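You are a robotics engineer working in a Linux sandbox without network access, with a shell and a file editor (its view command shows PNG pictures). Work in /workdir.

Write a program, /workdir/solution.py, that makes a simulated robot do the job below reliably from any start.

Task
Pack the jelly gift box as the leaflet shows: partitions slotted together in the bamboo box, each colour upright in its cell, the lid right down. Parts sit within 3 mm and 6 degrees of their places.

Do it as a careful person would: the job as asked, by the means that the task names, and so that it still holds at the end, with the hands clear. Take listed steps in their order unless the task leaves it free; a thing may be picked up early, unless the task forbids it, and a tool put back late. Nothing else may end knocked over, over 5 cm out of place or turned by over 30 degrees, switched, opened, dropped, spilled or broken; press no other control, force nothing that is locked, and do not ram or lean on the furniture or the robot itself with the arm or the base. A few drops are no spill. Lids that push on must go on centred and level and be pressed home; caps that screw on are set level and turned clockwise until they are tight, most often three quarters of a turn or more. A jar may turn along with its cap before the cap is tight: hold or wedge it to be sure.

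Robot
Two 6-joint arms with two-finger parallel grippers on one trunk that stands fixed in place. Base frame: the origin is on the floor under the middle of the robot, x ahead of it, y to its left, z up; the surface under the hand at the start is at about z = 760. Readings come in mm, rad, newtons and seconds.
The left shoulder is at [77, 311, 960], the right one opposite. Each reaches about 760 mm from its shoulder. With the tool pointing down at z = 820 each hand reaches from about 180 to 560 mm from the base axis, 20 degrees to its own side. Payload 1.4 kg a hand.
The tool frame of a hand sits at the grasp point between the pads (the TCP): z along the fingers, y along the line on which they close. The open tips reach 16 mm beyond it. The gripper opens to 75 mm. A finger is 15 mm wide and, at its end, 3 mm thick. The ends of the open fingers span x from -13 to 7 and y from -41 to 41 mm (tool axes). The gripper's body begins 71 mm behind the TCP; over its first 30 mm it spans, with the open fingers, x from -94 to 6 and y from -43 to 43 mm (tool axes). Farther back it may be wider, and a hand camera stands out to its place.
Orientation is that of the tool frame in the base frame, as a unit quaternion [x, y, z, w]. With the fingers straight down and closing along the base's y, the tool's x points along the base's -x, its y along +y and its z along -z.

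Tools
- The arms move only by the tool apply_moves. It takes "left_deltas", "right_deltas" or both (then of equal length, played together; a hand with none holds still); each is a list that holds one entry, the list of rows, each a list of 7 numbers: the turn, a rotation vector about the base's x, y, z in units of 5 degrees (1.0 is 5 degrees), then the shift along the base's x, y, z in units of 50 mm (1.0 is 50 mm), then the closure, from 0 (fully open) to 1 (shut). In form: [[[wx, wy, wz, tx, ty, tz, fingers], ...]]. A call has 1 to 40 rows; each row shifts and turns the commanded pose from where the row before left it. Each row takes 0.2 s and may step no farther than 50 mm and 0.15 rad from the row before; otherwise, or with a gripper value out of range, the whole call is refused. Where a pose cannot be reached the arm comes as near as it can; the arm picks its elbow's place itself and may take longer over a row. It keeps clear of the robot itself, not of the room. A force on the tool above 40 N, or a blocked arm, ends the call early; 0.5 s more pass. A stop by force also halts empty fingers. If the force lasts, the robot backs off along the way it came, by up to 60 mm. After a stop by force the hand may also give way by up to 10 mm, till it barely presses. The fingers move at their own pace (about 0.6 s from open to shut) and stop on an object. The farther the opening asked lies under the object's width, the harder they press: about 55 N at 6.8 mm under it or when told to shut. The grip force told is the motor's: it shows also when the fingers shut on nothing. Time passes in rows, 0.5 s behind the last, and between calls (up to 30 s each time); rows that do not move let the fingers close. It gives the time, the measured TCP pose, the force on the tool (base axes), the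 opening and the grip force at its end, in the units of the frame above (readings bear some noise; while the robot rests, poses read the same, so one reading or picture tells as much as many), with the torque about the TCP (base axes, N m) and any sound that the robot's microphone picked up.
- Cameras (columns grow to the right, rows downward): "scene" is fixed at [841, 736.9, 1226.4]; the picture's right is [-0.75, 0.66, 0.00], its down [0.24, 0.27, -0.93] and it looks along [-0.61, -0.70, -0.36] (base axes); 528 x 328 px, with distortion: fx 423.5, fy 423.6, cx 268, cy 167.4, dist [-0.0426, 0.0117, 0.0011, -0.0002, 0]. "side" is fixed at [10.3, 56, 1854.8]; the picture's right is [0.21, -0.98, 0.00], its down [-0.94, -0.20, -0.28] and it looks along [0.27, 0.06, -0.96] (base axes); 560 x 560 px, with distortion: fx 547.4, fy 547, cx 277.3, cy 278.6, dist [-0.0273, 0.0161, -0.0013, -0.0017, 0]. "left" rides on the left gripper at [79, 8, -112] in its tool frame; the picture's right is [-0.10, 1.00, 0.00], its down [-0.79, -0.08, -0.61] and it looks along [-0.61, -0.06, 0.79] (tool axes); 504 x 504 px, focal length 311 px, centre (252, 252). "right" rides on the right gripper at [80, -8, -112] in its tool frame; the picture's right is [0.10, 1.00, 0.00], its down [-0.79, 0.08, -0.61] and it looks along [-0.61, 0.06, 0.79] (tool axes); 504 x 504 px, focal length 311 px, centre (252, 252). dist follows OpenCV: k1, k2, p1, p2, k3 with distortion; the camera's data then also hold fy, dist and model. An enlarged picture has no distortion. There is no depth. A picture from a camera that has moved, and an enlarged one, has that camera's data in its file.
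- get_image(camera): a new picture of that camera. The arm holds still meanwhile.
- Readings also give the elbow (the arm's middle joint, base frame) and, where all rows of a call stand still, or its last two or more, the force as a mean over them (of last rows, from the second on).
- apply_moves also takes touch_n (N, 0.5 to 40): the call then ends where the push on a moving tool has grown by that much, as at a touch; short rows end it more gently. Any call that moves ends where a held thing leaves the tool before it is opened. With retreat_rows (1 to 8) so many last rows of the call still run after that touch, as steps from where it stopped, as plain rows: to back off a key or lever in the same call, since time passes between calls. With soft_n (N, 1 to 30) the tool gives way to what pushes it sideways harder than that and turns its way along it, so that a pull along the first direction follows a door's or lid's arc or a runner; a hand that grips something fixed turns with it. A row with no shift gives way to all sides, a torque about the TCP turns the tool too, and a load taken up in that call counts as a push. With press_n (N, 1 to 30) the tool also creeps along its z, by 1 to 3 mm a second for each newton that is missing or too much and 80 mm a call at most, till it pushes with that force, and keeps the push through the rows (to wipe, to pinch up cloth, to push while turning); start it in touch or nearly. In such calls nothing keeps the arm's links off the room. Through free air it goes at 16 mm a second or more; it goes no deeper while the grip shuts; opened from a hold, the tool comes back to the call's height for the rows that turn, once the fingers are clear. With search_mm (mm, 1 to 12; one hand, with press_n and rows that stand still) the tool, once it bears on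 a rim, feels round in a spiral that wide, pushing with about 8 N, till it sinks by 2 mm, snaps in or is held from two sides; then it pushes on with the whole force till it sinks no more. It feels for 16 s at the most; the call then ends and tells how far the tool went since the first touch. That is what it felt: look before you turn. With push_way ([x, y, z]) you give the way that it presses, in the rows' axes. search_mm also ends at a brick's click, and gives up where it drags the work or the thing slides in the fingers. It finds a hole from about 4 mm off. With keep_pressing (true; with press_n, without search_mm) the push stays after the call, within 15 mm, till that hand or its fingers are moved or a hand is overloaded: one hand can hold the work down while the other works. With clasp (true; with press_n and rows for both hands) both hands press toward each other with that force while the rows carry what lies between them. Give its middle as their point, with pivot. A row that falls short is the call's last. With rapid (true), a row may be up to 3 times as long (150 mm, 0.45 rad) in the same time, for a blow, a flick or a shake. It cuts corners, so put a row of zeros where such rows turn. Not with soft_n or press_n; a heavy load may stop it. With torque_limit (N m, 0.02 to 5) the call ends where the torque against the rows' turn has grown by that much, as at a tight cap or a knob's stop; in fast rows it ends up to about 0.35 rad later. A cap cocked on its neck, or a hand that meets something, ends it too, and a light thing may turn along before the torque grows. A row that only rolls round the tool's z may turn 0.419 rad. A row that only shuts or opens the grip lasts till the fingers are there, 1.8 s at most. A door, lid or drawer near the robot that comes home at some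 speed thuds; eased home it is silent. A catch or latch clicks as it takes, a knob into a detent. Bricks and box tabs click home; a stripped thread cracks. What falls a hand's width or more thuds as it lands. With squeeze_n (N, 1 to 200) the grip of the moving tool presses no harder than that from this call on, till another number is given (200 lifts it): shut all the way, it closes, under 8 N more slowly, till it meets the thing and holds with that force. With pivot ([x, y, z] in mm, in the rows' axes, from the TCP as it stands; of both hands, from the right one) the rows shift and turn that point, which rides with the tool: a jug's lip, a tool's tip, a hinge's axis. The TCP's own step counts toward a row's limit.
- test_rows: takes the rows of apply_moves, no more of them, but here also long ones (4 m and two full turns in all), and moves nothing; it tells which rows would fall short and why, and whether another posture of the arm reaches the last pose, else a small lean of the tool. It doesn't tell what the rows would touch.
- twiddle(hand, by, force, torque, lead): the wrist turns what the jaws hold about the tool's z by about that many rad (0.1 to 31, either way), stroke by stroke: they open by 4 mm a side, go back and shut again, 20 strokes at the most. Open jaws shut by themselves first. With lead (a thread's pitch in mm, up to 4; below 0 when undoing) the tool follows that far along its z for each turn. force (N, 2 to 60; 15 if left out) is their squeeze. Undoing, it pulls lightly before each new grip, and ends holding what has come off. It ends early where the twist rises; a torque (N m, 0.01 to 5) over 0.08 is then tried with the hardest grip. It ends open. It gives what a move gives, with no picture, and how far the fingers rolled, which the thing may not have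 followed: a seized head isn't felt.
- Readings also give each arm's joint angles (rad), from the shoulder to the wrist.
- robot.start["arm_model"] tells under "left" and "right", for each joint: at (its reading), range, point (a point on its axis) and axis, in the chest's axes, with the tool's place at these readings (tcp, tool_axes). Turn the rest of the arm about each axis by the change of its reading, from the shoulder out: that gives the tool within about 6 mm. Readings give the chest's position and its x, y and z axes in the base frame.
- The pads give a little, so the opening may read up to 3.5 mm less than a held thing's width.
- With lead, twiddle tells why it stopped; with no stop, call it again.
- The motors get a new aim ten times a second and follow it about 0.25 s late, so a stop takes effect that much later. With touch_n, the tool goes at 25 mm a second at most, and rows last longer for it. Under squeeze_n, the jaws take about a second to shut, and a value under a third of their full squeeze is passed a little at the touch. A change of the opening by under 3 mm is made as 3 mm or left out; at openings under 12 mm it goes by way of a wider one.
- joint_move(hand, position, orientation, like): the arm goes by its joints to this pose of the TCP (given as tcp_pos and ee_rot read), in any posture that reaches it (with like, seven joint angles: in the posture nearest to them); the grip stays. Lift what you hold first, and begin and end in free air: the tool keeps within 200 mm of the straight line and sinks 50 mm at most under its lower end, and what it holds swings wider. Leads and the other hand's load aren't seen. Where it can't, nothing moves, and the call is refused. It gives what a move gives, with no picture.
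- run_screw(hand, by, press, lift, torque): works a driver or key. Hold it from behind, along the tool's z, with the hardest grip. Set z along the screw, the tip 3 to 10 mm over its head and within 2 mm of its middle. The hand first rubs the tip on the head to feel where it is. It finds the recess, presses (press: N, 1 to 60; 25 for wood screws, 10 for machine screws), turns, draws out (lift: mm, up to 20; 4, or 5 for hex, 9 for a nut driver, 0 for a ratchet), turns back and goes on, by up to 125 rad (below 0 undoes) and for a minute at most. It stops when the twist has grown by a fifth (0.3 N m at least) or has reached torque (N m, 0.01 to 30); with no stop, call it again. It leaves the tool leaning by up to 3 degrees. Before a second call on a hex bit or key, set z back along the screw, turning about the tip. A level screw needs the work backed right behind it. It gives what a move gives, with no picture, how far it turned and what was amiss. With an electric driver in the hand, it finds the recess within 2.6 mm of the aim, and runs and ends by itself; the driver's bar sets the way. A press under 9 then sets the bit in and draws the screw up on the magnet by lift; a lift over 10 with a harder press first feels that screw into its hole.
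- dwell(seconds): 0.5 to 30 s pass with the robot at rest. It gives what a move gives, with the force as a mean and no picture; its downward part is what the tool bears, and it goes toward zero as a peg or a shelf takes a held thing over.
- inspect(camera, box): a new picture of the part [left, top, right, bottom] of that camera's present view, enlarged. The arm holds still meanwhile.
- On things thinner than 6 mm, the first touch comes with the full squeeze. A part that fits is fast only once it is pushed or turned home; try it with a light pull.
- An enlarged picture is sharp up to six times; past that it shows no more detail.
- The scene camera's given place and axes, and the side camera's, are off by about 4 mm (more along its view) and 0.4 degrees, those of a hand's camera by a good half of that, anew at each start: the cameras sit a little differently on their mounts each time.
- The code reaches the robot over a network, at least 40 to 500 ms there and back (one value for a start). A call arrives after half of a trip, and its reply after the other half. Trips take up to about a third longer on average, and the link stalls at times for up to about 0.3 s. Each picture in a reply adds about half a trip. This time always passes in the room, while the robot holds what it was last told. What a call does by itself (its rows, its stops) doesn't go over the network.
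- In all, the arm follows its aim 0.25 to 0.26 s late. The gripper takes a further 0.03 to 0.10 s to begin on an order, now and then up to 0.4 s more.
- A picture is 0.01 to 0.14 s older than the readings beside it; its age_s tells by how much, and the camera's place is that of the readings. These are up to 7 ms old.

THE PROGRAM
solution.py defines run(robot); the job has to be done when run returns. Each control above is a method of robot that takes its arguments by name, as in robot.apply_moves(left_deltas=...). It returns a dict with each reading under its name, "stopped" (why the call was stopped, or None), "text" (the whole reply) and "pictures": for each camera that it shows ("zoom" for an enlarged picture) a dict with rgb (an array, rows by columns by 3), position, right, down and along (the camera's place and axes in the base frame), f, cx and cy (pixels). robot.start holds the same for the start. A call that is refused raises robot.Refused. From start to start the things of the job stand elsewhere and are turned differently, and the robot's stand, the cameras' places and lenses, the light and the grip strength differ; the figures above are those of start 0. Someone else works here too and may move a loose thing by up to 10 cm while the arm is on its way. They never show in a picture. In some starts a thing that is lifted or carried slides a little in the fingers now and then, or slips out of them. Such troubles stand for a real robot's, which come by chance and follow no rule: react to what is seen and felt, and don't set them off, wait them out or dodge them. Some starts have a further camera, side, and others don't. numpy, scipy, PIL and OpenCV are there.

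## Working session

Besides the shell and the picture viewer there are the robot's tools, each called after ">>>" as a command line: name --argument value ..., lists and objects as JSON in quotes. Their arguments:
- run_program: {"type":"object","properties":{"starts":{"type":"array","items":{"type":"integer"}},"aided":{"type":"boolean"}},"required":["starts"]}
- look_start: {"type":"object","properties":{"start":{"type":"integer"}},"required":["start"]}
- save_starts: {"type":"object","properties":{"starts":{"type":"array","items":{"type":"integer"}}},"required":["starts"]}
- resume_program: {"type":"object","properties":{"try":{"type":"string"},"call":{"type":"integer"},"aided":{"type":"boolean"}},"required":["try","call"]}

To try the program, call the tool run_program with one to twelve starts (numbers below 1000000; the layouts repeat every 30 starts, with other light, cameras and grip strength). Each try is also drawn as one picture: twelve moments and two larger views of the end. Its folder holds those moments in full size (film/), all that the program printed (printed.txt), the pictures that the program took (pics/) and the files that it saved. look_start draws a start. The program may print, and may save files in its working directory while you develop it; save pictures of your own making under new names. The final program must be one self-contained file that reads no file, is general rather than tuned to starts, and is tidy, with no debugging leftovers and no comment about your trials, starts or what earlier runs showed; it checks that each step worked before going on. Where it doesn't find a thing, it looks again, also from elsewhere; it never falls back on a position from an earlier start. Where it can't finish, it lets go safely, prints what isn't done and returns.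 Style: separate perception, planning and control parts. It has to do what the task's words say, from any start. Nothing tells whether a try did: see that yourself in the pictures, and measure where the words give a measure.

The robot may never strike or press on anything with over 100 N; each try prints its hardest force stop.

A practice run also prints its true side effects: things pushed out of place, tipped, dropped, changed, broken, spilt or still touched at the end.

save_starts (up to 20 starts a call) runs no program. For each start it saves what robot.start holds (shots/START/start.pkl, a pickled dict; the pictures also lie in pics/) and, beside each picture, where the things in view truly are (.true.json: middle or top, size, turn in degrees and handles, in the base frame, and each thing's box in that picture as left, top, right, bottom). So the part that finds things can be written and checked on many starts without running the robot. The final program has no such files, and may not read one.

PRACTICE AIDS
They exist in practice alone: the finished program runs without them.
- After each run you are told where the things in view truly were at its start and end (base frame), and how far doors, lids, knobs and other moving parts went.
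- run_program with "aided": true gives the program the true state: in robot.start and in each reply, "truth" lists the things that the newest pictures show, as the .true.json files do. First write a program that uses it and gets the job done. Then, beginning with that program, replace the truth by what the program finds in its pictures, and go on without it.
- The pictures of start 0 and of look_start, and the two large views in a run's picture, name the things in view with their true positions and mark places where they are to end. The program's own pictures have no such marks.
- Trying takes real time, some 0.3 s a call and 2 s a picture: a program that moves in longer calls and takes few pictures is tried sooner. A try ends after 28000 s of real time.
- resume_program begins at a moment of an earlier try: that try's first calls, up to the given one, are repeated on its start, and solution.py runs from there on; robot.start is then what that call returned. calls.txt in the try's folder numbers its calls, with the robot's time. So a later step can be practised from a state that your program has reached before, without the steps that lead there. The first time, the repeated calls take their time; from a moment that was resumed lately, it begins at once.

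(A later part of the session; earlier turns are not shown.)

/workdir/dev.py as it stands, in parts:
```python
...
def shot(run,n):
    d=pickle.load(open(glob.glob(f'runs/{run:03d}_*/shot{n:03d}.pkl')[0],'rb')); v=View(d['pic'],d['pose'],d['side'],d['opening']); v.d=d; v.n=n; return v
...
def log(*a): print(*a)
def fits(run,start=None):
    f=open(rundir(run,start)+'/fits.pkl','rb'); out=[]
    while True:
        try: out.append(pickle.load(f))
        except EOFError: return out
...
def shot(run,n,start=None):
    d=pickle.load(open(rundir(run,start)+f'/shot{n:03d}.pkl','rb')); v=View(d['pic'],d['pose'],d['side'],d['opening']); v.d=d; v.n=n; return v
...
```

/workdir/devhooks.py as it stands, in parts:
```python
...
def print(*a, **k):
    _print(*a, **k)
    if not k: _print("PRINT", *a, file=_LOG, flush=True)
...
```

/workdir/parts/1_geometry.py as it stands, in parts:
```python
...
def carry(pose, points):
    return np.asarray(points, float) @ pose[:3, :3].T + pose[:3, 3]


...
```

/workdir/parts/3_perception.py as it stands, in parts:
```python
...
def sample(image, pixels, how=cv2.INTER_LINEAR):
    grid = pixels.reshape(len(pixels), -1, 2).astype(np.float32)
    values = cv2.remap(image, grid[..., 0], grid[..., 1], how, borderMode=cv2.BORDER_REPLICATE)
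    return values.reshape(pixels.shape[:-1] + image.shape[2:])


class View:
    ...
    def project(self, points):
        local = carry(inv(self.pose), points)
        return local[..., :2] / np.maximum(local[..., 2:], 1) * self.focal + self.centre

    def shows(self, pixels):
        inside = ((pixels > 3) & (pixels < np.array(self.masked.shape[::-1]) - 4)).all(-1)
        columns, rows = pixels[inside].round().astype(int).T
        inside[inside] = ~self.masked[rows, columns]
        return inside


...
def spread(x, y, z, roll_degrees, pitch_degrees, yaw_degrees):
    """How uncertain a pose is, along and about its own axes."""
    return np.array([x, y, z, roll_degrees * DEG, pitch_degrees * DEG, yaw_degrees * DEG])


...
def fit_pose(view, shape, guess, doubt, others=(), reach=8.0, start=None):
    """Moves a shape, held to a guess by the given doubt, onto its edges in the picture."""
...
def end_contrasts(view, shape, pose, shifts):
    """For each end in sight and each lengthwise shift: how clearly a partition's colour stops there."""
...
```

```bash
cd /workdir && cat parts/6_job.py; cat devhooks.py dev.py rep.py sh.py ed.py build.py
```

```text
# ======================================================================================
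# The job
# ======================================================================================

# For each kind of part: where it is looked for first, from the box's first place, and the
# height of what it stands on.
STORES = {LONG: (-100, -270, BOARD), SHORT: (-140, -270, BOARD), LID: (30, -270, BOARD), CUP: (-75, 260, TRAY)}

# How uncertain a part's pose is: where it was spotted, in the hand, and where it was set in.
ON_THE_TABLE = {LONG: spread(3, 3, 2, 0.3, 0.3, 1), SHORT: spread(3, 3, 2, 0.3, 0.3, 1),
                CUP: spread(3, 3, 2, 0.3, 0.3, 0.1), LID: spread(3, 3, 2, 1.5, 1.5, 1)}
IN_THE_HAND = {LONG: spread(1.5, 1.5, 1, 0.5, 0.5, 0.7), SHORT: spread(1.5, 1.5, 1, 0.5, 0.5, 0.7),
               CUP: spread(2, 2, 0.02, 0.3, 0.5, 0.1), LID: spread(2, 2, 1, 2, 1, 2)}
AFTER_A_SLIP = {LONG: spread(3, 1.5, 3, 0.5, 5, 0.7), SHORT: spread(3, 1.5, 3, 0.5, 5, 0.7),
                CUP: spread(4, 2, 3, 1, 5, 0.1), LID: spread(5, 5, 5, 6, 3, 4)}
IN_THE_BOX = {LONG: spread(0.3, 0.3, 3, 1, 2, 0.2), SHORT: spread(0.3, 0.3, 3, 1, 3, 0.3),
              CUP: spread(3, 3, 0.5, 1, 1, 0.1), LID: spread(1, 1, 3, 2, 2, 1)}
ATTEMPTS = 8


class Job:
    def __init__(self, robot):
        self.left, self.right = Arm(robot, "left"), Arm(robot, "right")
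        self.arm = None             # the arm at work; the other one is parked
        self.box = Thing("box", BOX)
        self.home = None            # where the box stood at first
        self.todo, self.packed = packing_list(), []
        self.load = None            # the part in the hand
        self.held = None            # its pose in the hand
        self.origin = None          # where it was taken from

    # ---- Arms and looks ----

    def park(self, arm):
        side = 1 if arm is self.left else -1
        arm.travel(hand_pose((280, 400 * side, TABLE + 190), -0.2 * side, 5 * DEG))

    def use(self, arm):
        if arm is not self.arm:
            self.park(self.left if arm is self.right else self.right)
            self.arm = arm

    def arms_for(self, part):
        return [self.left, self.right] if part.shape is CUP else [self.right, self.left]

    def look_at(self, point, distance, swing=0.0, pitch_degrees=0):
        pose = viewpoint(self.arm, np.r_[point[:2], TABLE + 20], distance, swing, pitch_degrees)
        if pose is None:
            return None
        self.arm.travel(pose)
        return self.arm.look()

    # ---- The box ----

    def contents(self):
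        return [Thing(part.name, part.shape, self.box.pose @ part.seat) for part in self.packed]

    def like_box(self, pose):
        """Of the two poses in which the box looks the same, the one nearer to the last."""
        turned = self.box.pose is not None and abs(wrap(yaw_of(pose) - yaw_of(self.box.pose))) > np.pi / 2
        return pose @ flat(0, 0, 0, np.pi * turned)

    def find_box(self):
        last = [] if self.box.pose is None else [self.box.pose[:2, 3]]
        for point in last + [(460, -40), (520, 40), (400, -120), (400, 60), (540, -140), (320, 0)]:
            view = self.look_at(point, 330)
            pose = view and spot_box(view, point)
            if pose is not None:
                self.box.pose = at_height(levelled(self.like_box(pose)), TABLE)
                return
        raise Trouble("the box was not found")

    def track_box(self, view, others=()):
        """Brings the box's pose up to date from a close view of it."""
        guess, others = at_height(levelled(self.box.pose), TABLE), self.contents() + list(others)
        pose = refit(view, BOX, guess, spread(4, 4, 2, 0.4, 0.4, 2), others, reach=16)
        if pose is None:
            self.find_box()
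            raise Trouble("the box was not where it had been")
        self.box.pose = pose

    def sight_box(self, arm):
        self.use(arm)
        sightings = []
        for pose in calibration_views(arm.chain, self.box.pose, 6):
            if arm.reaches(pose):
                arm.travel(pose)
                view = arm.look()
                seen = spot_box(view, self.box.pose[:2, 3])
                if seen is not None:
                    sightings.append((arm, arm.reading, arm.slack, inv(view.pose) @ self.like_box(seen)))
        return sightings

    def calibrate(self):
        """Looks at the box from many postures, to learn where hands and cameras truly are."""
        for _ in range(3):
            self.use(self.right)
            self.find_box()
            right, left = self.sight_box(self.right), self.sight_box(self.left)
            if min(len(left), len(right)) >= 4:
                pose, errors, scatter = calibrate([self.left, self.right], left + right, self.box.pose)
                log("calibrated", len(right), len(left), show(pose), "%.2f" % scatter) #DEV
                if scatter < 2.5:
                    self.box.pose = pose
                    for arm in errors:
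                        arm.correct(errors[arm])
                    return
        raise Trouble("the looks at the box do not agree")

    def box_is_handy(self):
        return all(at_ease(self.arms_for(part)[0], part.shape, self.box.pose @ part.seat) for part in self.todo)

    def pull_box(self, goal):
        """Pinches the box's end wall and slides the box over the table."""
        arm = self.right
        self.use(arm)
        arm.grip(26)
        grip = next((grip for grip in BOX_GRIPS if arm.reaches(at_height(self.box.pose @ grip, TRANSIT), goal @ grip)), None)
        if grip is None:
            raise Trouble("the box is out of reach")
        arm.travel(raised(self.box.pose @ grip, 45))
        self.track_box(arm.look())
        self.descend(self.box.pose @ grip)
        arm.grip(0, 40)
        log("box pinched", arm.opening) #DEV
        if 4 < arm.opening < 9:
            arm.slide(at_height(goal, self.box.pose[2, 3]) @ grip, 5)
            self.box.pose = arm.pose @ inv(grip)
        arm.grip(26)
        arm.lift(35)

    # ---- Taking a part ----

    def search(self, part):
        """Looks for such parts. Gives the places where they stand, view by view."""
        self.use(self.arms_for(part)[0])
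        *store, z = STORES[part.shape]
        for aside in [(0, 0), (-60, 0), (60, 90), (60, -90), (-60, 90), (-60, -90)]:
            point = self.home + store + aside
            view = self.look_at(point, 320)
            places = view and spot(view, part, point, 170, z, [self.box])
            if places:
                yield sorted(places, key=lambda place: norm(place[:2, 3] - self.box.pose[:2, 3]))

    def plan(self, part, places):
        """A transfer of the part to its seat, or else to a free cell from which it can go on."""
        arms, box = self.arms_for(part), self.box.pose
        cells = [other.seat for other in self.todo[::-1] if other.shape is part.shape is CUP and other is not part]
        for stop in [part.seat] + cells:
            transfer = plan_transfer(arms, part.shape, places, box @ stop)
            if transfer and (stop is part.seat or plan_transfer(arms, part.shape, [box @ stop], box @ part.seat)):
                return transfer, stop
        return None

    def fetch(self, part):
        """Finds a part and takes it."""
        self.use(self.arms_for(part)[0])
        self.arm.grip(HANDLING[part.shape].opening)
        for places in self.search(part):
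            plan = self.plan(part, places)
            if plan:
                return self.pick(part, *plan, HANDLING[part.shape].opening)
        raise Trouble("no %s was found within reach" % part.name)

    def descend(self, pose):
        self.arm.settle(raised(pose, 16), 2.0, tries=3)
        self.arm.slide(pose, 3)
        if -self.arm.lag[2] > 6:
            raise Trouble("the fingers came down on something")

    def pick(self, part, transfer, stop, opening):
        arm, grip = transfer.arm, transfer.grip
        self.use(arm)
        arm.grip(opening)
        arm.travel(raised(leaned(transfer.start, transfer.lean) @ flat(-12, 0, 0) @ grip, 45))
        view = arm.look()
        doubt = (ON_THE_TABLE if part.stop is None or part.shape is CUP else IN_THE_BOX)[part.shape]
        part.pose = refit(view, part.shape, transfer.start, doubt, (), 12)
        if part.pose is None:
            raise Trouble("the %s is not where it was" % part.name)
        crowded = part.shape is LONG and part.stop is None and self.shorts_are_crowded(view, part)
        self.descend(leaned(part.pose, transfer.lean) @ grip)
        log("at grip", arm.lag[:3], "lean", transfer.lean) #DEV
        arm.grip(0, HANDLING[part.shape].squeeze)
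        log("gripped", arm.opening, arm.lag[:3]) #DEV
        self.held = inv(grip)
        self.held[[0, 2], 3] = (inv(arm.pose) @ leaned(part.pose, transfer.lean))[[0, 2], 3]
        self.load, self.origin, part.stop = part, part.pose, stop
        self.check_hold()
        if crowded:
            arm.slide(flat(22, 0, 0) @ part.pose @ grip, 3)
            log("board shift", arm.lag[:3]) #DEV
            arm.slide(flat(19, 0, 0) @ part.pose @ grip, 3)
            self.origin = arm.pose @ self.held
        arm.lift(30, 4)
        self.check_hold()
        self.track_load(arm.look())

    def shorts_are_crowded(self, view, long_partition):
        """Whether the board must go out a little, led by its long partition, to free the short
        ones from the robot's body."""
        shorts = spot(view, Thing("short partition", SHORT), long_partition.pose[:2, 3], 120, BOARD, [long_partition])
        return any(suited(self.arm, SHORT, short, SHORT_GRIPS[1], lean=6) is None for short in shorts)

    def check_hold(self):
        least, most = HANDLING[self.load.shape].widths
        if not least < self.arm.opening < most:
            part, self.load, self.load.stop = self.load, None, None
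            log("EVENT lost", self.arm.opening, show(self.arm.pose @ self.held)) #DEV
            self.arm.grip(HANDLING[part.shape].release)
            raise Trouble("the %s is not in the hand" % part.name)

    def track_load(self, view):
        """Brings the pose of the part in the hand up to date."""
        shape, guess = self.load.shape, self.arm.pose @ self.held
        pose = refit(view, shape, guess, IN_THE_HAND[shape])
        if pose is None:
            pose = refit(view, shape, guess, AFTER_A_SLIP[shape], (), 24)
        if pose is None:
            raise Trouble("the %s is not seen in the hand" % self.load.name)
        log("held moved", show(inv(self.held) @ inv(self.arm.pose) @ pose)) #DEV
        self.load.pose, self.held = pose, inv(self.arm.pose) @ pose

    # ---- Setting it in ----

    def carry_over(self):
        """Carries the load over its place. Gives that place, turned as the load will sit in it."""
        arm, part, handling = self.arm, self.load, HANDLING[self.load.shape]
        seat = suited(arm, part.shape, self.box.pose @ part.stop, inv(self.held), room=0.5)
        if seat is None:
            raise Trouble("the seat of the %s is out of reach" % part.name)
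        above = at_height(seat @ handling.hover, handling.carry_height) @ inv(self.held)
        back = flat(above[0, 3] - arm.pose[0, 3], 0, 0) @ at_height(arm.pose, above[2, 3])
        if part.shape is LID and back[0, 3] < arm.pose[0, 3] - 30 and arm.reaches(back):
            arm.travel(back, back[2, 3])
        arm.travel(above, above[2, 3])
        return inv(self.box.pose) @ seat

    def line_up(self, seat, within):
        """Brings the load to its hover, by eye."""
        arm, part = self.arm, self.load
        half = part.shape.corners[:, 0].max()
        for attempt in range(6):
            self.check_hold()
            view = arm.look()
            self.track_load(view)
            self.track_box(view, [part])
            goal = self.box.pose @ seat @ HANDLING[part.shape].hover @ inv(self.held)
            ends = carry(self.held, [(-half, 0, 0), (half, 0, 0)])
            log("line up %.1f" % arm.miss(goal, ends), show(inv(self.box.pose @ seat) @ part.pose)) #DEV
            if arm.miss(goal, ends) < within + 0.15 * attempt:
                return
            arm.settle(goal, within, ends, tries=4)
        raise Trouble("the %s does not come to rest over its seat" % part.name)

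    def lower(self, pose, step, allowed):
        """Slides the load to a pose. If it stays too high even when urged on, it is held up."""
        self.arm.slide(pose @ inv(self.held), step)
        if -self.arm.lag[2] > allowed - 1:
            self.arm.urge(4)
        log("lowered", self.arm.lag * [1, 1, 1, 1e3, 1e3, 1e3], self.arm.force) #DEV
        self.check_hold()
        if -self.arm.lag[2] > allowed:
            raise Trouble("the %s is held up" % self.load.name)

    def slot_in(self, seat, attempt):
        """One end goes into its groove first and feels for its back, then the other end follows."""
        seat = seat @ flat((0, 0, -1.5, 1.5)[attempt % 4], 0, 0)
        self.line_up(seat, 0.9)
        shape, seat = self.load.shape, self.box.pose @ seat
        self.lower(seat @ entry(shape, -1.25, 17.5, 26.5), 2, 3)
        self.lower(seat @ entry(shape, 2.5, 17.5, 26.5), 1, 4)
        self.lower(seat @ entry(shape, 2.5, 12, 12), 2, 5)
        self.lower(seat @ entry(shape, 2, -4, -4), 2, 8)

    def stand_in(self, seat):
        """Once the cup stands on the floor its height is known, and a look tells its place exactly."""
        for attempt in range(4):
            self.line_up(seat, 1.0)
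            self.lower(raised(self.box.pose @ seat, -4), 1.5, 12)
            view = self.arm.look()
            self.track_box(view, [Thing("cup", CUP, self.arm.pose @ self.held)])
            guess = self.box.pose @ at_height(inv(self.box.pose) @ self.arm.pose @ self.held, FLOOR)
            self.held = inv(self.arm.pose) @ guess
            self.track_load(view)
            log("standing", show(inv(self.box.pose @ seat) @ self.load.pose)) #DEV
            if offset(self.load, self.box.pose @ seat)[0] < 1.5 + 0.2 * attempt:
                return
            self.arm.lift(10, 3)

    def cover(self, seat):
        self.line_up(seat, 1.0)
        self.lower(raised(self.box.pose @ seat, -8), 2, 14)

    def let_go(self):
        self.arm.grip(HANDLING[self.load.shape].release)
        self.load = None
        self.arm.lift(35, 4)

    def set_in(self, attempt):
        seat = self.carry_over()
        if self.load.shape is CUP:
            self.stand_in(seat)
        elif self.load.shape is LID:
            self.cover(seat)
        else:
            self.slot_in(seat, attempt)
        self.let_go()

    def inspect(self, part):
        """Looks from the side at a part that was set in. Gives whether it sits in its seat."""
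        seat = self.box.pose @ part.stop
        across = wrap(yaw_of(seat) + np.pi / 2 - bearing(self.arm.chain, seat[:3, 3]), np.pi)
        view = self.look_at(seat[:3, 3], 290 if part.shape is LID else 220, across * (part.shape is not CUP), 15)
        if view is None:
            raise Trouble("there is no view of the %s" % part.name)
        self.track_box(view, [Thing(part.name, part.shape, seat)])
        part.pose = refit(view, part.shape, self.box.pose @ part.stop, IN_THE_BOX[part.shape], (), 12)
        if part.pose is None:
            part.stop = None
            raise Trouble("the %s is not in the box" % part.name)
        aside, high = offset(part, self.box.pose @ part.seat)
        log("seated %.1f %.1f" % (aside, high), show(inv(self.box.pose @ part.seat) @ part.pose)) #DEV
        return aside < 2.3 and high < 2.5

    def retake(self, part):
        """Takes hold of a part that is in the box, but not yet in its seat."""
        plan = self.plan(part, [part.pose])
        if plan is None:
            raise Trouble("the %s cannot be taken again" % part.name)
        self.pick(part, *plan, HANDLING[part.shape].release)

    def back_off(self):
        try:
            self.arm.lift(25, 4)
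            if self.load:
                self.check_hold()
        except Trouble as trouble:
            print("While backing off:", trouble)

    # ---- The steps in their order ----

    def pack(self, part):
        for attempt in range(ATTEMPTS):
            try:
                log("=====", part.name, attempt) #DEV
                if part.stop is None:
                    self.fetch(part)
                if self.load:
                    self.set_in(attempt)
                if self.inspect(part):
                    return
                self.retake(part)
            except Trouble as trouble:
                print("Trying again:", trouble)
                self.back_off()
        raise Trouble("the %s could not be packed" % part.name)

    def run(self):
        self.calibrate()
        self.home = self.box.pose[:2, 3].copy()
        if not self.box_is_handy():
            self.pull_box(near_place(next(self.search(self.todo[0]))[0]))
            self.calibrate()
        while self.todo:
            self.pack(self.todo[0])
            self.packed.append(self.todo.pop(0))
        self.park(self.arm)


def run(robot):
    job = Job(robot)
    try:
        job.run()
    except Trouble as trouble:
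        print("Stopped:", trouble)

import pickle, sys
np.set_printoptions(precision=1, suppress=True, linewidth=200)
SHOTS = []
_LOG = open("log.txt", "w")
NAMES = {BOX: "BOX", CUP: "CUP", LID: "LID", LONG: "LONG", SHORT: "SHORT"}
TRUE = {BOX: "bamboo box", CUP: "jelly cup", LID: "clear lid", LONG: "long partition", SHORT: "short partition"}
def log(*a): print(*a, file=_LOG, flush=True)
_print = print
def print(*a, **k):
    _print(*a, **k)
    if not k: _print("PRINT", *a, file=_LOG, flush=True)
def keep(view, arm, reply):
    view.n = len(SHOTS)
    SHOTS.append(1)
    pic = reply["pictures"][arm.side]
    view.truth = reply.get("truth")
    pickle.dump(dict(pic=pic, pose=view.pose, side=arm.side, opening=arm.opening, tool=arm.pose, truth=reply.get("truth"),
                     time=reply.get("time_s"), errors=arm.errors), open("shot%03d.pkl" % view.n, "wb"))
def note(view, shape, fit, guess):
    pickle.dump((view.n, NAMES[shape], fit.pose, guess, fit.support, fit.count), open("fits.pkl", "ab"))
    c = carry(fit.pose, [0, 0, shape.corners[:, 2].max() / 2]); tr = ""
    T = [t for t in view.truth or [] if t["name"].endswith(TRUE[shape])]
    if T:
        t = min(T, key=lambda t: norm(c - t["centre"])); tr = "err %s yaw %s tilt %s" % (c - t["centre"], t["yaw"], t["tilt"])
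    if fit.support > .6 or sys._getframe(2).f_code.co_name != "spot": log("    #%d %s" % (view.n, NAMES[shape]), show(fit.pose), "%.2f %d" % (fit.support, fit.count), tr)
def show(T): return np.r_[T[:3,3],np.degrees(gap(T,levelled(T))[3:5]),np.degrees(yaw_of(T))]
import glob,pickle,json,sys,time
from PIL import Image
for _f in sorted(glob.glob('/workdir/parts/[0-9]*.py')): exec(compile(open(_f).read(),_f,'exec'))
np.set_printoptions(precision=2,suppress=True,linewidth=200)
def campose(p): return frame(Rotation.from_matrix(np.c_[p['right'],p['down'],p['along']]).as_matrix(),p['position'])
def toolpose(r,h): return frame(Rotation.from_quat(r[h+'_ee_rot']).as_matrix(),r[h+'_tcp_pos'])
def draw(view,things,S=2,im=None,col=(255,0,255)):
    if im is None:
        im=view.rgb.copy(); im[view.masked]=im[view.masked]*.7+40
        im=cv2.resize(im.astype(np.uint8),None,fx=S,fy=S,interpolation=cv2.INTER_CUBIC)
    for sh,T in things:
        P=sh.points[~sh.hides(carry(inv(T),view.pose[:3,3]),sh.points)]
        for u in (view.project(carry(T,P))+.5)*S-.5:
            if 0<=u[0]<im.shape[1]-1 and 0<=u[1]<im.shape[0]-1: cv2.circle(im,(int(round(u[0])),int(round(u[1]))),1 if S>2 else 0,col,-1)
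    return im
def save(ims,cols,name='v/a.png'):
    ims=list(ims)
    while len(ims)%cols: ims.append(ims[0]*0)
    Image.fromarray(np.vstack([np.hstack(ims[i:i+cols]) for i in range(0,len(ims),cols)])).save(name)
def show(T): return np.r_[T[:3,3],np.degrees(gap(T,levelled(T))[3:5]),np.degrees(yaw_of(T))]
def shot(run,n):
    d=pickle.load(open(glob.glob(f'runs/{run:03d}_*/shot{n:03d}.pkl')[0],'rb')); v=View(d['pic'],d['pose'],d['side'],d['opening']); v.d=d; v.n=n; return v
def truth(v,name): return [flat(*t['centre'][:2],t['foot_top_z'][0],t['yaw']*DEG) for t in v.d['truth'] if t['name']==name]
def crop(v,things,point,half=40,S=6):
    im=draw(v,things,S); u=((v.project(np.array(point,float))+.5)*S).astype(int); h=half*S
    im=np.pad(im,((h,h),(h,h),(0,0))); u=np.clip(u,0,504*S); return im[u[1]:u[1]+2*h,u[0]:u[0]+2*h]
def face(v,T,xs,zs,y,S,axis='xz',step=2):
    x,z=np.meshgrid(np.arange(xs[0],xs[1],1/S),np.arange(zs[1],zs[0],-1/S))
    P={'xz':[x,x*0+y,z],'xy':[x,z,x*0+y],'yz':[x*0+y,x,z]}[axis]
    im=np.clip(sample(v.rgb,v.project(carry(T,np.dstack(P))),cv2.INTER_CUBIC),0,255).astype(np.uint8).copy()
    for a in range(-130,130,step):
        for b in range(-70,70,step): cv2.circle(im,(int((a-xs[0])*S),int((zs[1]-b)*S)),1 if a%10==0 and b%10==0 else 0,(255,255,0),-1)
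    return im
def note(*a): pass
def log(*a): print(*a)
def fits(run,start=None):
    f=open(rundir(run,start)+'/fits.pkl','rb'); out=[]
    while True:
        try: out.append(pickle.load(f))
        except EOFError: return out
def rundir(run,start=None): return glob.glob(f'/workdir/runs/{run:03d}_start{"*" if start is None else start}')[0]
def shot(run,n,start=None):
    d=pickle.load(open(rundir(run,start)+f'/shot{n:03d}.pkl','rb')); v=View(d['pic'],d['pose'],d['side'],d['opening']); v.d=d; v.n=n; return v
def multi(items,cols,S=1.2,h=380):
    ims=[]
    for run,st,n in items:
        v=shot(run,n,st); im=draw(v,[],S)
        for f in fits(run,st):
            if f[0]==n and f[4]>.3: draw(v,[(globals()[f[1]],f[2])],S,im,(0,255,0) if f[4]>.65 else (255,0,255))
        im=np.ascontiguousarray(im[:int(h*S)]); cv2.putText(im,'%d:%d'%(st,n),(5,18),0,.6,(255,255,0),2); ims.append(im)
    save(ims,cols)
# rep.py run : one line per part, and the true result
import sys,glob,re,pickle,numpy as np
for d in sorted(glob.glob(f'/workdir/runs/{int(sys.argv[1]):03d}_start*'),key=lambda d:int(d.split('start')[1])):
    try: L=open(d+'/log.txt').read()
    except FileNotFoundError: continue
    o=[]
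    for l in L.splitlines():
        if l.startswith('calibrated'): o.append('cal'+l.split()[1]+l.split()[2]+':'+l.split()[-1])
        elif l.startswith('====='): w=l.split(); o.append('|'+w[1][:3]+(w[-1] if w[-1]!='0' else ''))
        elif l.startswith('seated'): w=l.split(); o.append(w[1]+'/'+w[2])
        elif l.startswith('PRINT'): o.append('<'+l[6:].replace('Trying again: ','').replace('the ','').replace('partition ','')[:60]+'>')
        elif l.startswith(('board shift','box pinched','SHORT','EVENT')): o.append('['+l+']')
        elif l.startswith('held moved'):
            v=np.array(re.findall(r'-?[\d.]+',l),float)
            if np.abs(v[:3]).max()>2 or np.abs(v[3:]).max()>2: o.append('(slid %s)'%v)
    print(d.split('_')[-1],len(glob.glob(d+'/shot*')),'pics',' '.join(o))
    # things that jumped between pictures
    last={}; ev=[]
    for f in sorted(glob.glob(d+'/shot*.pkl')):
        T=pickle.load(open(f,'rb'))['truth'] or []
        for t in T:
            if t['name'] in('jelly cup','short partition'):
                if t['tilt']>15 and ('tilt',t['name']) not in last: last['tilt',t['name']]=1; ev.append(f"#{f[-7:-4]} {t['name']} tilt {t['tilt']} at {t['centre']}")
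                continue
            c=np.array(t['centre']); p=last.get(t['name'])
            if p is not None and np.linalg.norm(c[:2]-p[:2])>6 and abs(c[2]-p[2])<5 and c[2]<805: ev.append(f"#{f[-7:-4]} {t['name']} {c-p}")
            last[t['name']]=c
    if ev: print('     moved:','; '.join(ev))
# sh.py run[:start] cols scale shots...   draws shots with their fits
from dev import *
r=[int(x) for x in sys.argv[1].split(':')]+[None]; cols=int(sys.argv[2]); S=float(sys.argv[3]); F=fits(r[0],r[1]); ims=[]
for a in sys.argv[4:]:
    raw=a.endswith('r'); n=int(a.rstrip('r')); v=shot(r[0],n,r[1]); im=draw(v,[],S)
    if not raw:
        for f in F:
            if f[0]==n: draw(v,[(globals()[f[1]],f[2])],S,im,(0,255,0) if f[4]>.65 else (255,0,255))
    im=np.ascontiguousarray(im[:int(380*S)]); cv2.putText(im,str(n),(5,18),0,.6,(255,255,0),2); ims.append(im)
save(ims,cols)
def sub(f,a,b,n=1):
    f='/workdir/parts/'+{1:'1_geometry',2:'2_shapes',3:'3_perception',4:'4_planning',5:'5_control',6:'6_job'}[f]+'.py' if isinstance(f,int) else f
    s=open(f).read(); assert s.count(a)>=1,(f,a); assert n==0 or s.count(a)==1,('many',a); open(f,'w').write(s.replace(a,b))
import glob,sys,re
# build.py [final | job file]
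final='final' in sys.argv
parts=sorted(glob.glob('parts/[0-9]*.py'))
extra=[a for a in sys.argv[1:] if a.endswith('.py')]
src=''.join(open(p).read() for p in parts)
if final: src=''.join(l for l in src.splitlines(True) if '#DEV' not in l)
else: src+=open('devhooks.py').read()+''.join(open(p).read() for p in extra)
compile(src,'solution.py','exec'); open('solution.py','w').write(src); print(len(src.splitlines()),'lines')
```

```bash
cd /workdir && ls runs | tail -30 && cat > s1.py <<'EOF'
from dev import *
# statistics of strip fits in run 22
rows=[]
for st in (1,2,3,4,5,6,7,8,12,16,18,19):
    F=fits(22,st); 
    for n,name,pose,guess,sup,cnt in F:
        if name not in('LONG','SHORT'): continue
        v=shot(22,n,st); sh=globals()[name]
        T=[t for t in v.d['truth'] if t['name'].endswith('long partition' if name=='LONG' else 'short partition')]
        c=carry(pose,[0,0,11])
        if T:
            t=min(T,key=lambda t:norm(c-t['centre'])); e=c-t['centre']
        else: e=np.array([999,999,999.])
        f=fit_pose(v,sh,pose,spread(.01,.01,.01,.01,.01,.01),(),2.0)
        ec=[c[0] for c in end_contrasts(v,sh,pose,np.array([0.]))]
        top=v.project(carry(pose,[(x,0,22) for x in np.linspace(-40,40,21)])); ok=v.shows(top)
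        rgb=np.median(sample(v.rgb,top[:,None])[ok,0],axis=0) if ok.any() else np.zeros(3)
        d=norm(v.pose[:3,3]-c)
        if sup>.55 or norm(e)<25 and sup>.3: print(st,n,name,'d%3.0f'%d,'z%.0f'%pose[2,3],e.round(0),'sup %.2f edge %.2f n%d'%(sup,f.support,f.count),np.round(ec,2),rgb.round(0),'%.2f'%np.log((rgb[2]+2)/(rgb[0]+2)))
EOF
python s1.py > v/s1.txt; wc -l v/s1.txt; awk '{print}' v/s1.txt | grep -E "d(2[5-9]|3|4)" | head -150
```

```text
011_start9
012_start9
013_start9
014_start9
015_start9
016_start0
016_start9
017_start0
017_start9
018_start0
019_start0
020_start2
021_start0
021_start16
021_start18
021_start19
021_start2
021_start5
022_start1
022_start12
022_start16
022_start18
022_start19
022_start2
022_start3
022_start4
022_start5
022_start6
022_start7
022_start8
377 v/s1.txt
1 13 LONG d324 z766 [-12.  -6.   0.] sup 0.79 edge 1.00 n84 [0.67 0.58] [231. 209. 168.] -0.31
1 19 SHORT d328 z766 [-12.  -4.   0.] sup 0.74 edge 1.00 n50 [0.48 0.76] [228. 208. 166.] -0.31
1 19 SHORT d319 z766 [-12.  -2.   0.] sup 0.69 edge 1.00 n50 [0.39 0.83] [206. 186. 147.] -0.33
1 19 SHORT d322 z766 [-12.  -3.  -0.] sup 0.69 edge 1.00 n50 [0.39 0.82] [224. 203. 162.] -0.32
1 25 SHORT d321 z766 [-11.  -5.   0.] sup 0.74 edge 1.00 n50 [0.48 0.8 ] [221. 200. 159.] -0.32
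1 25 SHORT d317 z766 [-12.  -3.   0.] sup 0.72 edge 1.00 n50 [0.44 0.8 ] [208. 187. 147.] -0.34
1 31 SHORT d319 z766 [-12.  -3.   0.] sup 0.74 edge 1.00 n50 [0.47 0.78] [218. 197. 155.] -0.34
1 31 SHORT d378 z766 [164. -77.   0.] sup 0.73 edge 1.00 n40 [0.47] [161. 160. 152.] -0.06
1 33 SHORT d319 z766 [-12.  -2.   0.] sup 0.72 edge 1.00 n50 [0.43 0.84] [206. 184. 144.] -0.35
1 33 SHORT d377 z766 [164. -76.  -0.] sup 0.79 edge 0.95 n37 [0.63] [154. 152. 144.] -0.07
1 35 SHORT d320 z766 [-12.  -2.   0.] sup 0.71 edge 1.00 n50 [0.41 0.79] [200. 180. 142.] -0.33
1 35 SHORT d378 z766 [165. -74.  -0.] sup 0.85 edge 0.89 n33 [0.76] [152. 150. 142.] -0.07
1 35 SHORT d459 z766 [  74. -147.    1.] sup 0.75 edge 0.68 n28 [0.5] [169. 159. 141.] -0.18
1 37 SHORT d319 z766 [-13.  -4.   0.] sup 0.78 edge 1.00 n50 [0.73 0.56] [204. 183. 144.] -0.34
1 37 SHORT d376 z766 [163. -77.   0.] sup 0.80 edge 1.00 n38 [0.6] [150. 150. 141.] -0.06
1 39 SHORT d319 z766 [-12.  -1.   0.] sup 0.70 edge 1.00 n50 [0.41 0.83] [192. 171. 134.] -0.36
2 13 LONG d320 z766 [-18.  -1.   0.] sup 0.89 edge 1.00 n84 [0.82 0.78] [223. 213. 180.] -0.22
2 15 LONG d321 z766 [-18.   0.   0.] sup 0.83 edge 1.00 n84 [0.81 0.67] [220. 209. 176.] -0.22
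2 17 LONG d321 z766 [-18.  -0.   0.] sup 0.86 edge 1.00 n84 [0.72 0.78] [225. 214. 181.] -0.21
2 19 LONG d322 z766 [-18.  -0.   0.] sup 0.85 edge 1.00 n84 [0.7  0.83] [224. 214. 181.] -0.21
2 19 LONG d321 z766 [-51.  52.   0.] sup 0.76 edge 0.67 n42 [0.86] [207. 197. 169.] -0.20
2 21 LONG d321 z766 [-18.  -0.   0.] sup 0.87 edge 1.00 n84 [0.81 0.74] [212. 202. 170.] -0.22
2 23 LONG d321 z766 [-18.   0.   0.] sup 0.86 edge 1.00 n84 [0.73 0.74] [235. 224. 190.] -0.21
2 25 LONG d322 z766 [-18.   0.   0.] sup 0.87 edge 1.00 n84 [0.74 0.75] [240. 229. 193.] -0.21
2 27 LONG d322 z766 [-18.  -0.   0.] sup 0.87 edge 1.00 n84 [0.74 0.73] [232. 221. 187.] -0.21
3 13 LONG d331 z766 [-26. -12.  -0.] sup 0.95 edge 1.00 n84 [0.9 1. ] [255. 255. 232.] -0.09
3 20 SHORT d331 z766 [  8. -11.   0.] sup 0.92 edge 1.00 n50 [0.84 0.95] [255. 253. 231.] -0.10
3 20 SHORT d314 z766 [-25.  -9.   0.] sup 0.95 edge 1.00 n50 [0.89 0.97] [254. 249. 224.] -0.13
3 20 SHORT d321 z766 [  8. -10.   0.] sup 0.95 edge 1.00 n50 [0.9  0.97] [255. 252. 229.] -0.11
3 27 SHORT d320 z766 [-24. -10.   0.] sup 0.93 edge 1.00 n50 [0.86 0.98] [255. 255. 231.] -0.10
3 27 SHORT d326 z766 [  9. -10.   0.] sup 0.93 edge 1.00 n50 [0.86 0.99] [255. 255. 235.] -0.08
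3 34 SHORT d322 z766 [-25. -10.   0.] sup 0.93 edge 1.00 n50 [0.88 0.85] [255. 255. 232.] -0.10
4 13 LONG d333 z766 [-3.  2.  0.] sup 0.88 edge 1.00 n84 [0.81 0.75] [200. 182. 150.] -0.28
4 15 LONG d335 z766 [-2.  3.  0.] sup 0.83 edge 1.00 n84 [0.75 0.66] [191. 173. 142.] -0.29
4 17 LONG d335 z766 [-3.  3. -0.] sup 0.83 edge 1.00 n84 [0.78 0.66] [204. 185. 154.] -0.28
4 19 LONG d336 z766 [-3.  3.  0.] sup 0.86 edge 1.00 n84 [0.76 0.73] [198. 181. 151.] -0.27
4 21 LONG d336 z766 [-3.  3.  0.] sup 0.86 edge 1.00 n84 [0.75 0.73] [204. 187. 157.] -0.26
4 23 LONG d335 z766 [-3.  2.  0.] sup 0.84 edge 1.00 n84 [0.76 0.68] [207. 190. 159.] -0.26
4 25 LONG d335 z766 [-2.  2.  0.] sup 0.78 edge 1.00 n84 [0.86 0.56] [189. 172. 142.] -0.28
4 27 LONG d337 z766 [-2.  3.  0.] sup 0.86 edge 1.00 n84 [0.79 0.72] [215. 197. 165.] -0.26
5 12 LONG d322 z766 [9. 1. 0.] sup 0.95 edge 1.00 n84 [0.9  0.99] [247. 238. 209.] -0.16
5 27 LONG d324 z766 [10. -1.  0.] sup 0.91 edge 1.00 n84 [0.82 0.99] [248. 239. 210.] -0.17
5 27 LONG d447 z766 [195. 145.   0.] sup 0.62 edge 0.93 n67 [0.31] [199. 196. 190.] -0.05
5 34 SHORT d319 z766 [11. -0.  0.] sup 0.91 edge 1.00 n50 [0.81 0.82] [240. 230. 200.] -0.18
5 34 SHORT d330 z766 [11. -1.  0.] sup 0.89 edge 1.00 n50 [0.78 0.8 ] [244. 234. 207.] -0.16
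5 34 SHORT d312 z766 [11. -1.  0.] sup 0.92 edge 1.00 n50 [0.84 0.84] [237. 227. 197.] -0.19
5 40 SHORT d332 z766 [10. -2.  0.] sup 0.88 edge 1.00 n50 [0.79 0.76] [238. 229. 202.] -0.16
5 40 SHORT d313 z766 [11. -2.  0.] sup 0.91 edge 1.00 n50 [0.86 0.83] [235. 225. 195.] -0.19
5 47 SHORT d311 z766 [10. -2.  0.] sup 0.91 edge 1.00 n50 [0.83 0.82] [235. 225. 195.] -0.19
6 13 LONG d322 z766 [-5. -1.  0.] sup 0.97 edge 1.00 n84 [0.94 0.98] [253. 249. 220.] -0.14
6 13 LONG d309 z766 [-72. -52.   0.] sup 0.87 edge 0.88 n42 [0.87] [247. 240. 210.] -0.16
6 13 LONG d434 z766 [174. 110.  -0.] sup 0.58 edge 0.74 n57 [0.42] [197. 188. 178.] -0.10
6 28 LONG d321 z766 [-3. -1.  0.] sup 0.95 edge 1.00 n84 [0.89 0.97] [253. 249. 221.] -0.14
6 35 SHORT d318 z766 [-3. -1.  0.] sup 0.89 edge 1.00 n50 [0.89 0.79] [235. 232. 207.] -0.13
6 35 SHORT d310 z766 [-2. -2.  0.] sup 0.89 edge 1.00 n50 [0.85 0.77] [231. 226. 202.] -0.13
6 35 SHORT d328 z766 [-3. -1.  0.] sup 0.92 edge 1.00 n50 [0.87 0.8 ] [237. 232. 206.] -0.14
6 42 SHORT d326 z766 [-3. -2. -0.] sup 0.93 edge 1.00 n50 [0.86 0.88] [254. 247. 219.] -0.15
6 42 SHORT d307 z766 [-3. -3.  0.] sup 0.91 edge 1.00 n50 [0.87 0.83] [247. 242. 217.] -0.13
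6 48 SHORT d309 z766 [-2. -3.  0.] sup 0.92 edge 1.00 n50 [0.87 0.84] [225. 220. 197.] -0.13
7 13 LONG d331 z766 [16. 19.  0.] sup 0.82 edge 1.00 n84 [0.75 0.64] [213. 190. 155.] -0.31
7 13 LONG d305 z766 [-82. -37.   0.] sup 0.68 edge 0.74 n42 [0.62] [228. 203. 160.] -0.35
7 28 LONG d333 z766 [15. 16.  0.] sup 0.82 edge 1.00 n84 [0.68 0.64] [223. 200. 164.] -0.30
7 35 SHORT d335 z766 [14. 17.  0.] sup 0.76 edge 1.00 n50 [0.69 0.51] [241. 217. 177.] -0.31
7 35 SHORT d325 z766 [15. 15.  0.] sup 0.75 edge 1.00 n50 [0.58 0.5 ] [244. 219. 177.] -0.32
7 35 SHORT d318 z766 [15. 13.  0.] sup 0.69 edge 1.00 n50 [0.6  0.37] [245. 217. 175.] -0.33
7 45 SHORT d334 z766 [15. 16.  0.] sup 0.72 edge 1.00 n50 [0.44 0.65] [242. 217. 177.] -0.31
7 45 SHORT d317 z766 [16. 12.  0.] sup 0.74 edge 1.00 n50 [0.66 0.48] [253. 227. 182.] -0.33
7 53 SHORT d315 z766 [15. 12.  0.] sup 0.69 edge 1.00 n50 [0.71 0.39] [234. 208. 166.] -0.33
8 13 LONG d328 z766 [5. 2. 0.] sup 0.92 edge 1.00 n84 [0.86 0.84] [216. 204. 174.] -0.22
8 13 LONG d311 z766 [-95. -52.   0.] sup 0.95 edge 1.00 n42 [0.9] [211. 195. 161.] -0.26
8 28 LONG d330 z766 [6. 1. 0.] sup 0.93 edge 1.00 n84 [0.86 0.88] [236. 224. 189.] -0.22
8 28 LONG d313 z766 [-94. -52.   0.] sup 0.93 edge 0.98 n42 [0.89] [228. 212. 175.] -0.26
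8 30 LONG d333 z766 [7. 1. 0.] sup 0.93 edge 1.00 n84 [0.87 0.88] [229. 216. 184.] -0.22
8 32 LONG d332 z766 [7. 2. 0.] sup 0.92 edge 1.00 n84 [0.88 0.84] [227. 214. 181.] -0.22
8 39 SHORT d325 z766 [7. 1. 0.] sup 0.93 edge 1.00 n50 [0.87 0.87] [233. 220. 186.] -0.23
8 39 SHORT d334 z766 [6. 2. 0.] sup 0.93 edge 1.00 n50 [0.85 0.87] [231. 218. 185.] -0.22
8 39 SHORT d318 z766 [7. 1. 0.] sup 0.94 edge 1.00 n50 [0.88 0.87] [229. 215. 180.] -0.24
8 47 SHORT d324 z766 [7. 1. 0.] sup 0.93 edge 1.00 n50 [0.86 0.86] [241. 227. 192.] -0.22
8 47 SHORT d318 z766 [ 7.  0. -0.] sup 0.93 edge 1.00 n50 [0.88 0.87] [237. 222. 187.] -0.23
8 53 SHORT d318 z766 [ 7. -0.  0.] sup 0.92 edge 1.00 n50 [0.89 0.84] [224. 210. 175.] -0.24
12 13 LONG d322 z766 [ 5. -2.  0.] sup 0.92 edge 1.00 n84 [0.86 0.84] [253. 240. 196.] -0.25
12 13 LONG d310 z766 [-62. -54.   0.] sup 0.73 edge 0.66 n42 [0.8] [208. 192. 149.] -0.33
12 28 LONG d322 z766 [ 5. -4. -0.] sup 0.90 edge 1.00 n84 [0.87 0.79] [247. 236. 193.] -0.24
12 28 LONG d309 z766 [-61. -55.   0.] sup 0.73 edge 0.66 n42 [0.79] [219. 203. 162.] -0.30
12 30 LONG d328 z766 [ 6. -3.  0.] sup 0.85 edge 1.00 n84 [0.84 0.71] [249. 237. 194.] -0.24
12 32 LONG d328 z766 [ 5. -3. -0.] sup 0.88 edge 1.00 n84 [0.86 0.76] [252. 243. 199.] -0.24
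12 34 LONG d328 z766 [ 6. -4.  0.] sup 0.88 edge 1.00 n84 [0.89 0.76] [254. 244. 199.] -0.24
12 34 LONG d315 z766 [-61. -55.   0.] sup 0.76 edge 0.69 n42 [0.84] [216. 199. 158.] -0.31
12 36 LONG d326 z766 [ 5. -3. -0.] sup 0.88 edge 1.00 n84 [0.87 0.77] [254. 240. 196.] -0.25
12 36 LONG d313 z766 [-61. -53.   0.] sup 0.56 edge 0.66 n42 [0.46] [239. 226. 182.] -0.27
12 38 LONG d325 z766 [ 6. -3.  0.] sup 0.88 edge 1.00 n84 [0.86 0.77] [255. 255. 213.] -0.18
12 38 LONG d312 z766 [-61. -55.   0.] sup 0.76 edge 0.69 n42 [0.84] [223. 208. 164.] -0.31
12 40 LONG d324 z766 [ 6. -3.  0.] sup 0.89 edge 1.00 n84 [0.8  0.78] [255. 255. 211.] -0.19
12 42 LONG d327 z766 [ 5. -3.  0.] sup 0.89 edge 1.00 n84 [0.84 0.79] [253. 243. 199.] -0.24
12 42 LONG d314 z766 [-61. -53.   0.] sup 0.56 edge 0.67 n42 [0.45] [241. 226. 181.] -0.28
16 13 LONG d328 z766 [ 1. -2.  0.] sup 0.90 edge 1.00 n84 [0.79 0.79] [224. 217. 185.] -0.19
16 13 LONG d342 z766 [  3. 106.   0.] sup 0.56 edge 0.40 n31 [0.73] [95. 90. 70.] -0.29
16 28 LONG d327 z766 [ 0. -1.  0.] sup 0.91 edge 1.00 n84 [0.85 0.83] [228. 220. 185.] -0.21
16 34 SHORT d331 z766 [ 1. -1.  0.] sup 0.92 edge 1.00 n50 [0.87 0.85] [245. 236. 200.] -0.20
16 34 SHORT d323 z766 [ 2. -1.  0.] sup 0.93 edge 1.00 n50 [0.87 0.86] [240. 231. 193.] -0.21
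16 34 SHORT d317 z766 [ 2. -1.  0.] sup 0.94 edge 1.00 n50 [0.87 0.87] [234. 225. 186.] -0.23
16 40 SHORT d322 z766 [-0. -0.  0.] sup 0.94 edge 1.00 n50 [0.88 0.88] [235. 227. 190.] -0.21
16 40 SHORT d316 z766 [ 0. -1.  0.] sup 0.93 edge 1.00 n50 [0.89 0.85] [230. 220. 183.] -0.23
16 46 SHORT d318 z766 [ 0. -2.  0.] sup 0.92 edge 1.00 n50 [0.84 0.88] [212. 204. 168.] -0.23
16 46 SHORT d359 z766 [ -56. -122.    1.] sup 0.57 edge 0.32 n16 [0.88 0.  ] [130. 105.  65.] -0.67
18 13 LONG d325 z766 [-13. -11.   0.] sup 0.92 edge 1.00 n84 [0.83 0.84] [245. 238. 218.] -0.12
18 13 LONG d311 z766 [-80. -61.   0.] sup 0.82 edge 0.84 n42 [0.8] [240. 232. 208.] -0.14
18 28 LONG d325 z766 [-12. -11.   0.] sup 0.83 edge 1.00 n84 [0.82 0.65] [234. 225. 200.] -0.16
18 30 LONG d324 z766 [-11. -11.   0.] sup 0.79 edge 1.00 n84 [0.73 0.57] [236. 228. 202.] -0.15
18 32 LONG d323 z766 [-11. -11.   0.] sup 0.87 edge 1.00 n84 [0.76 0.73] [245. 236. 209.] -0.15
18 34 LONG d325 z766 [-11. -11.   0.] sup 0.78 edge 1.00 n84 [0.75 0.56] [222. 213. 188.] -0.16
18 36 LONG d326 z766 [-11. -11.   0.] sup 0.83 edge 1.00 n84 [0.83 0.66] [237. 227. 198.] -0.18
18 38 LONG d325 z766 [-11. -11.   0.] sup 0.90 edge 1.00 n84 [0.82 0.8 ] [250. 239. 210.] -0.17
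18 40 LONG d326 z766 [-11. -11.   0.] sup 0.86 edge 1.00 n84 [0.85 0.73] [245. 236. 208.] -0.16
18 42 LONG d325 z766 [-11. -11.   0.] sup 0.83 edge 1.00 n84 [0.77 0.66] [240. 231. 203.] -0.17
19 13 LONG d334 z766 [1. 0. 0.] sup 0.93 edge 1.00 n84 [0.87 0.89] [255. 251. 218.] -0.16
19 20 SHORT d325 z766 [ 1. -0.  0.] sup 0.90 edge 1.00 n50 [0.86 0.81] [255. 254. 218.] -0.16
19 20 SHORT d336 z766 [ 1.  0. -0.] sup 0.92 edge 1.00 n50 [0.84 0.84] [255. 251. 215.] -0.17
19 20 SHORT d318 z766 [1. 0. 0.] sup 0.93 edge 1.00 n50 [0.86 0.87] [255. 249. 212.] -0.18
19 28 SHORT d331 z766 [ 1. -1.  0.] sup 0.92 edge 1.00 n50 [0.84 0.85] [255. 255. 220.] -0.15
19 28 SHORT d324 z766 [ 1. -1.  0.] sup 0.92 edge 1.00 n50 [0.85 0.84] [255. 253. 215.] -0.17
19 36 SHORT d323 z766 [ 1. -0.  0.] sup 0.93 edge 1.00 n50 [0.86 0.85] [252. 241. 205.] -0.20
```

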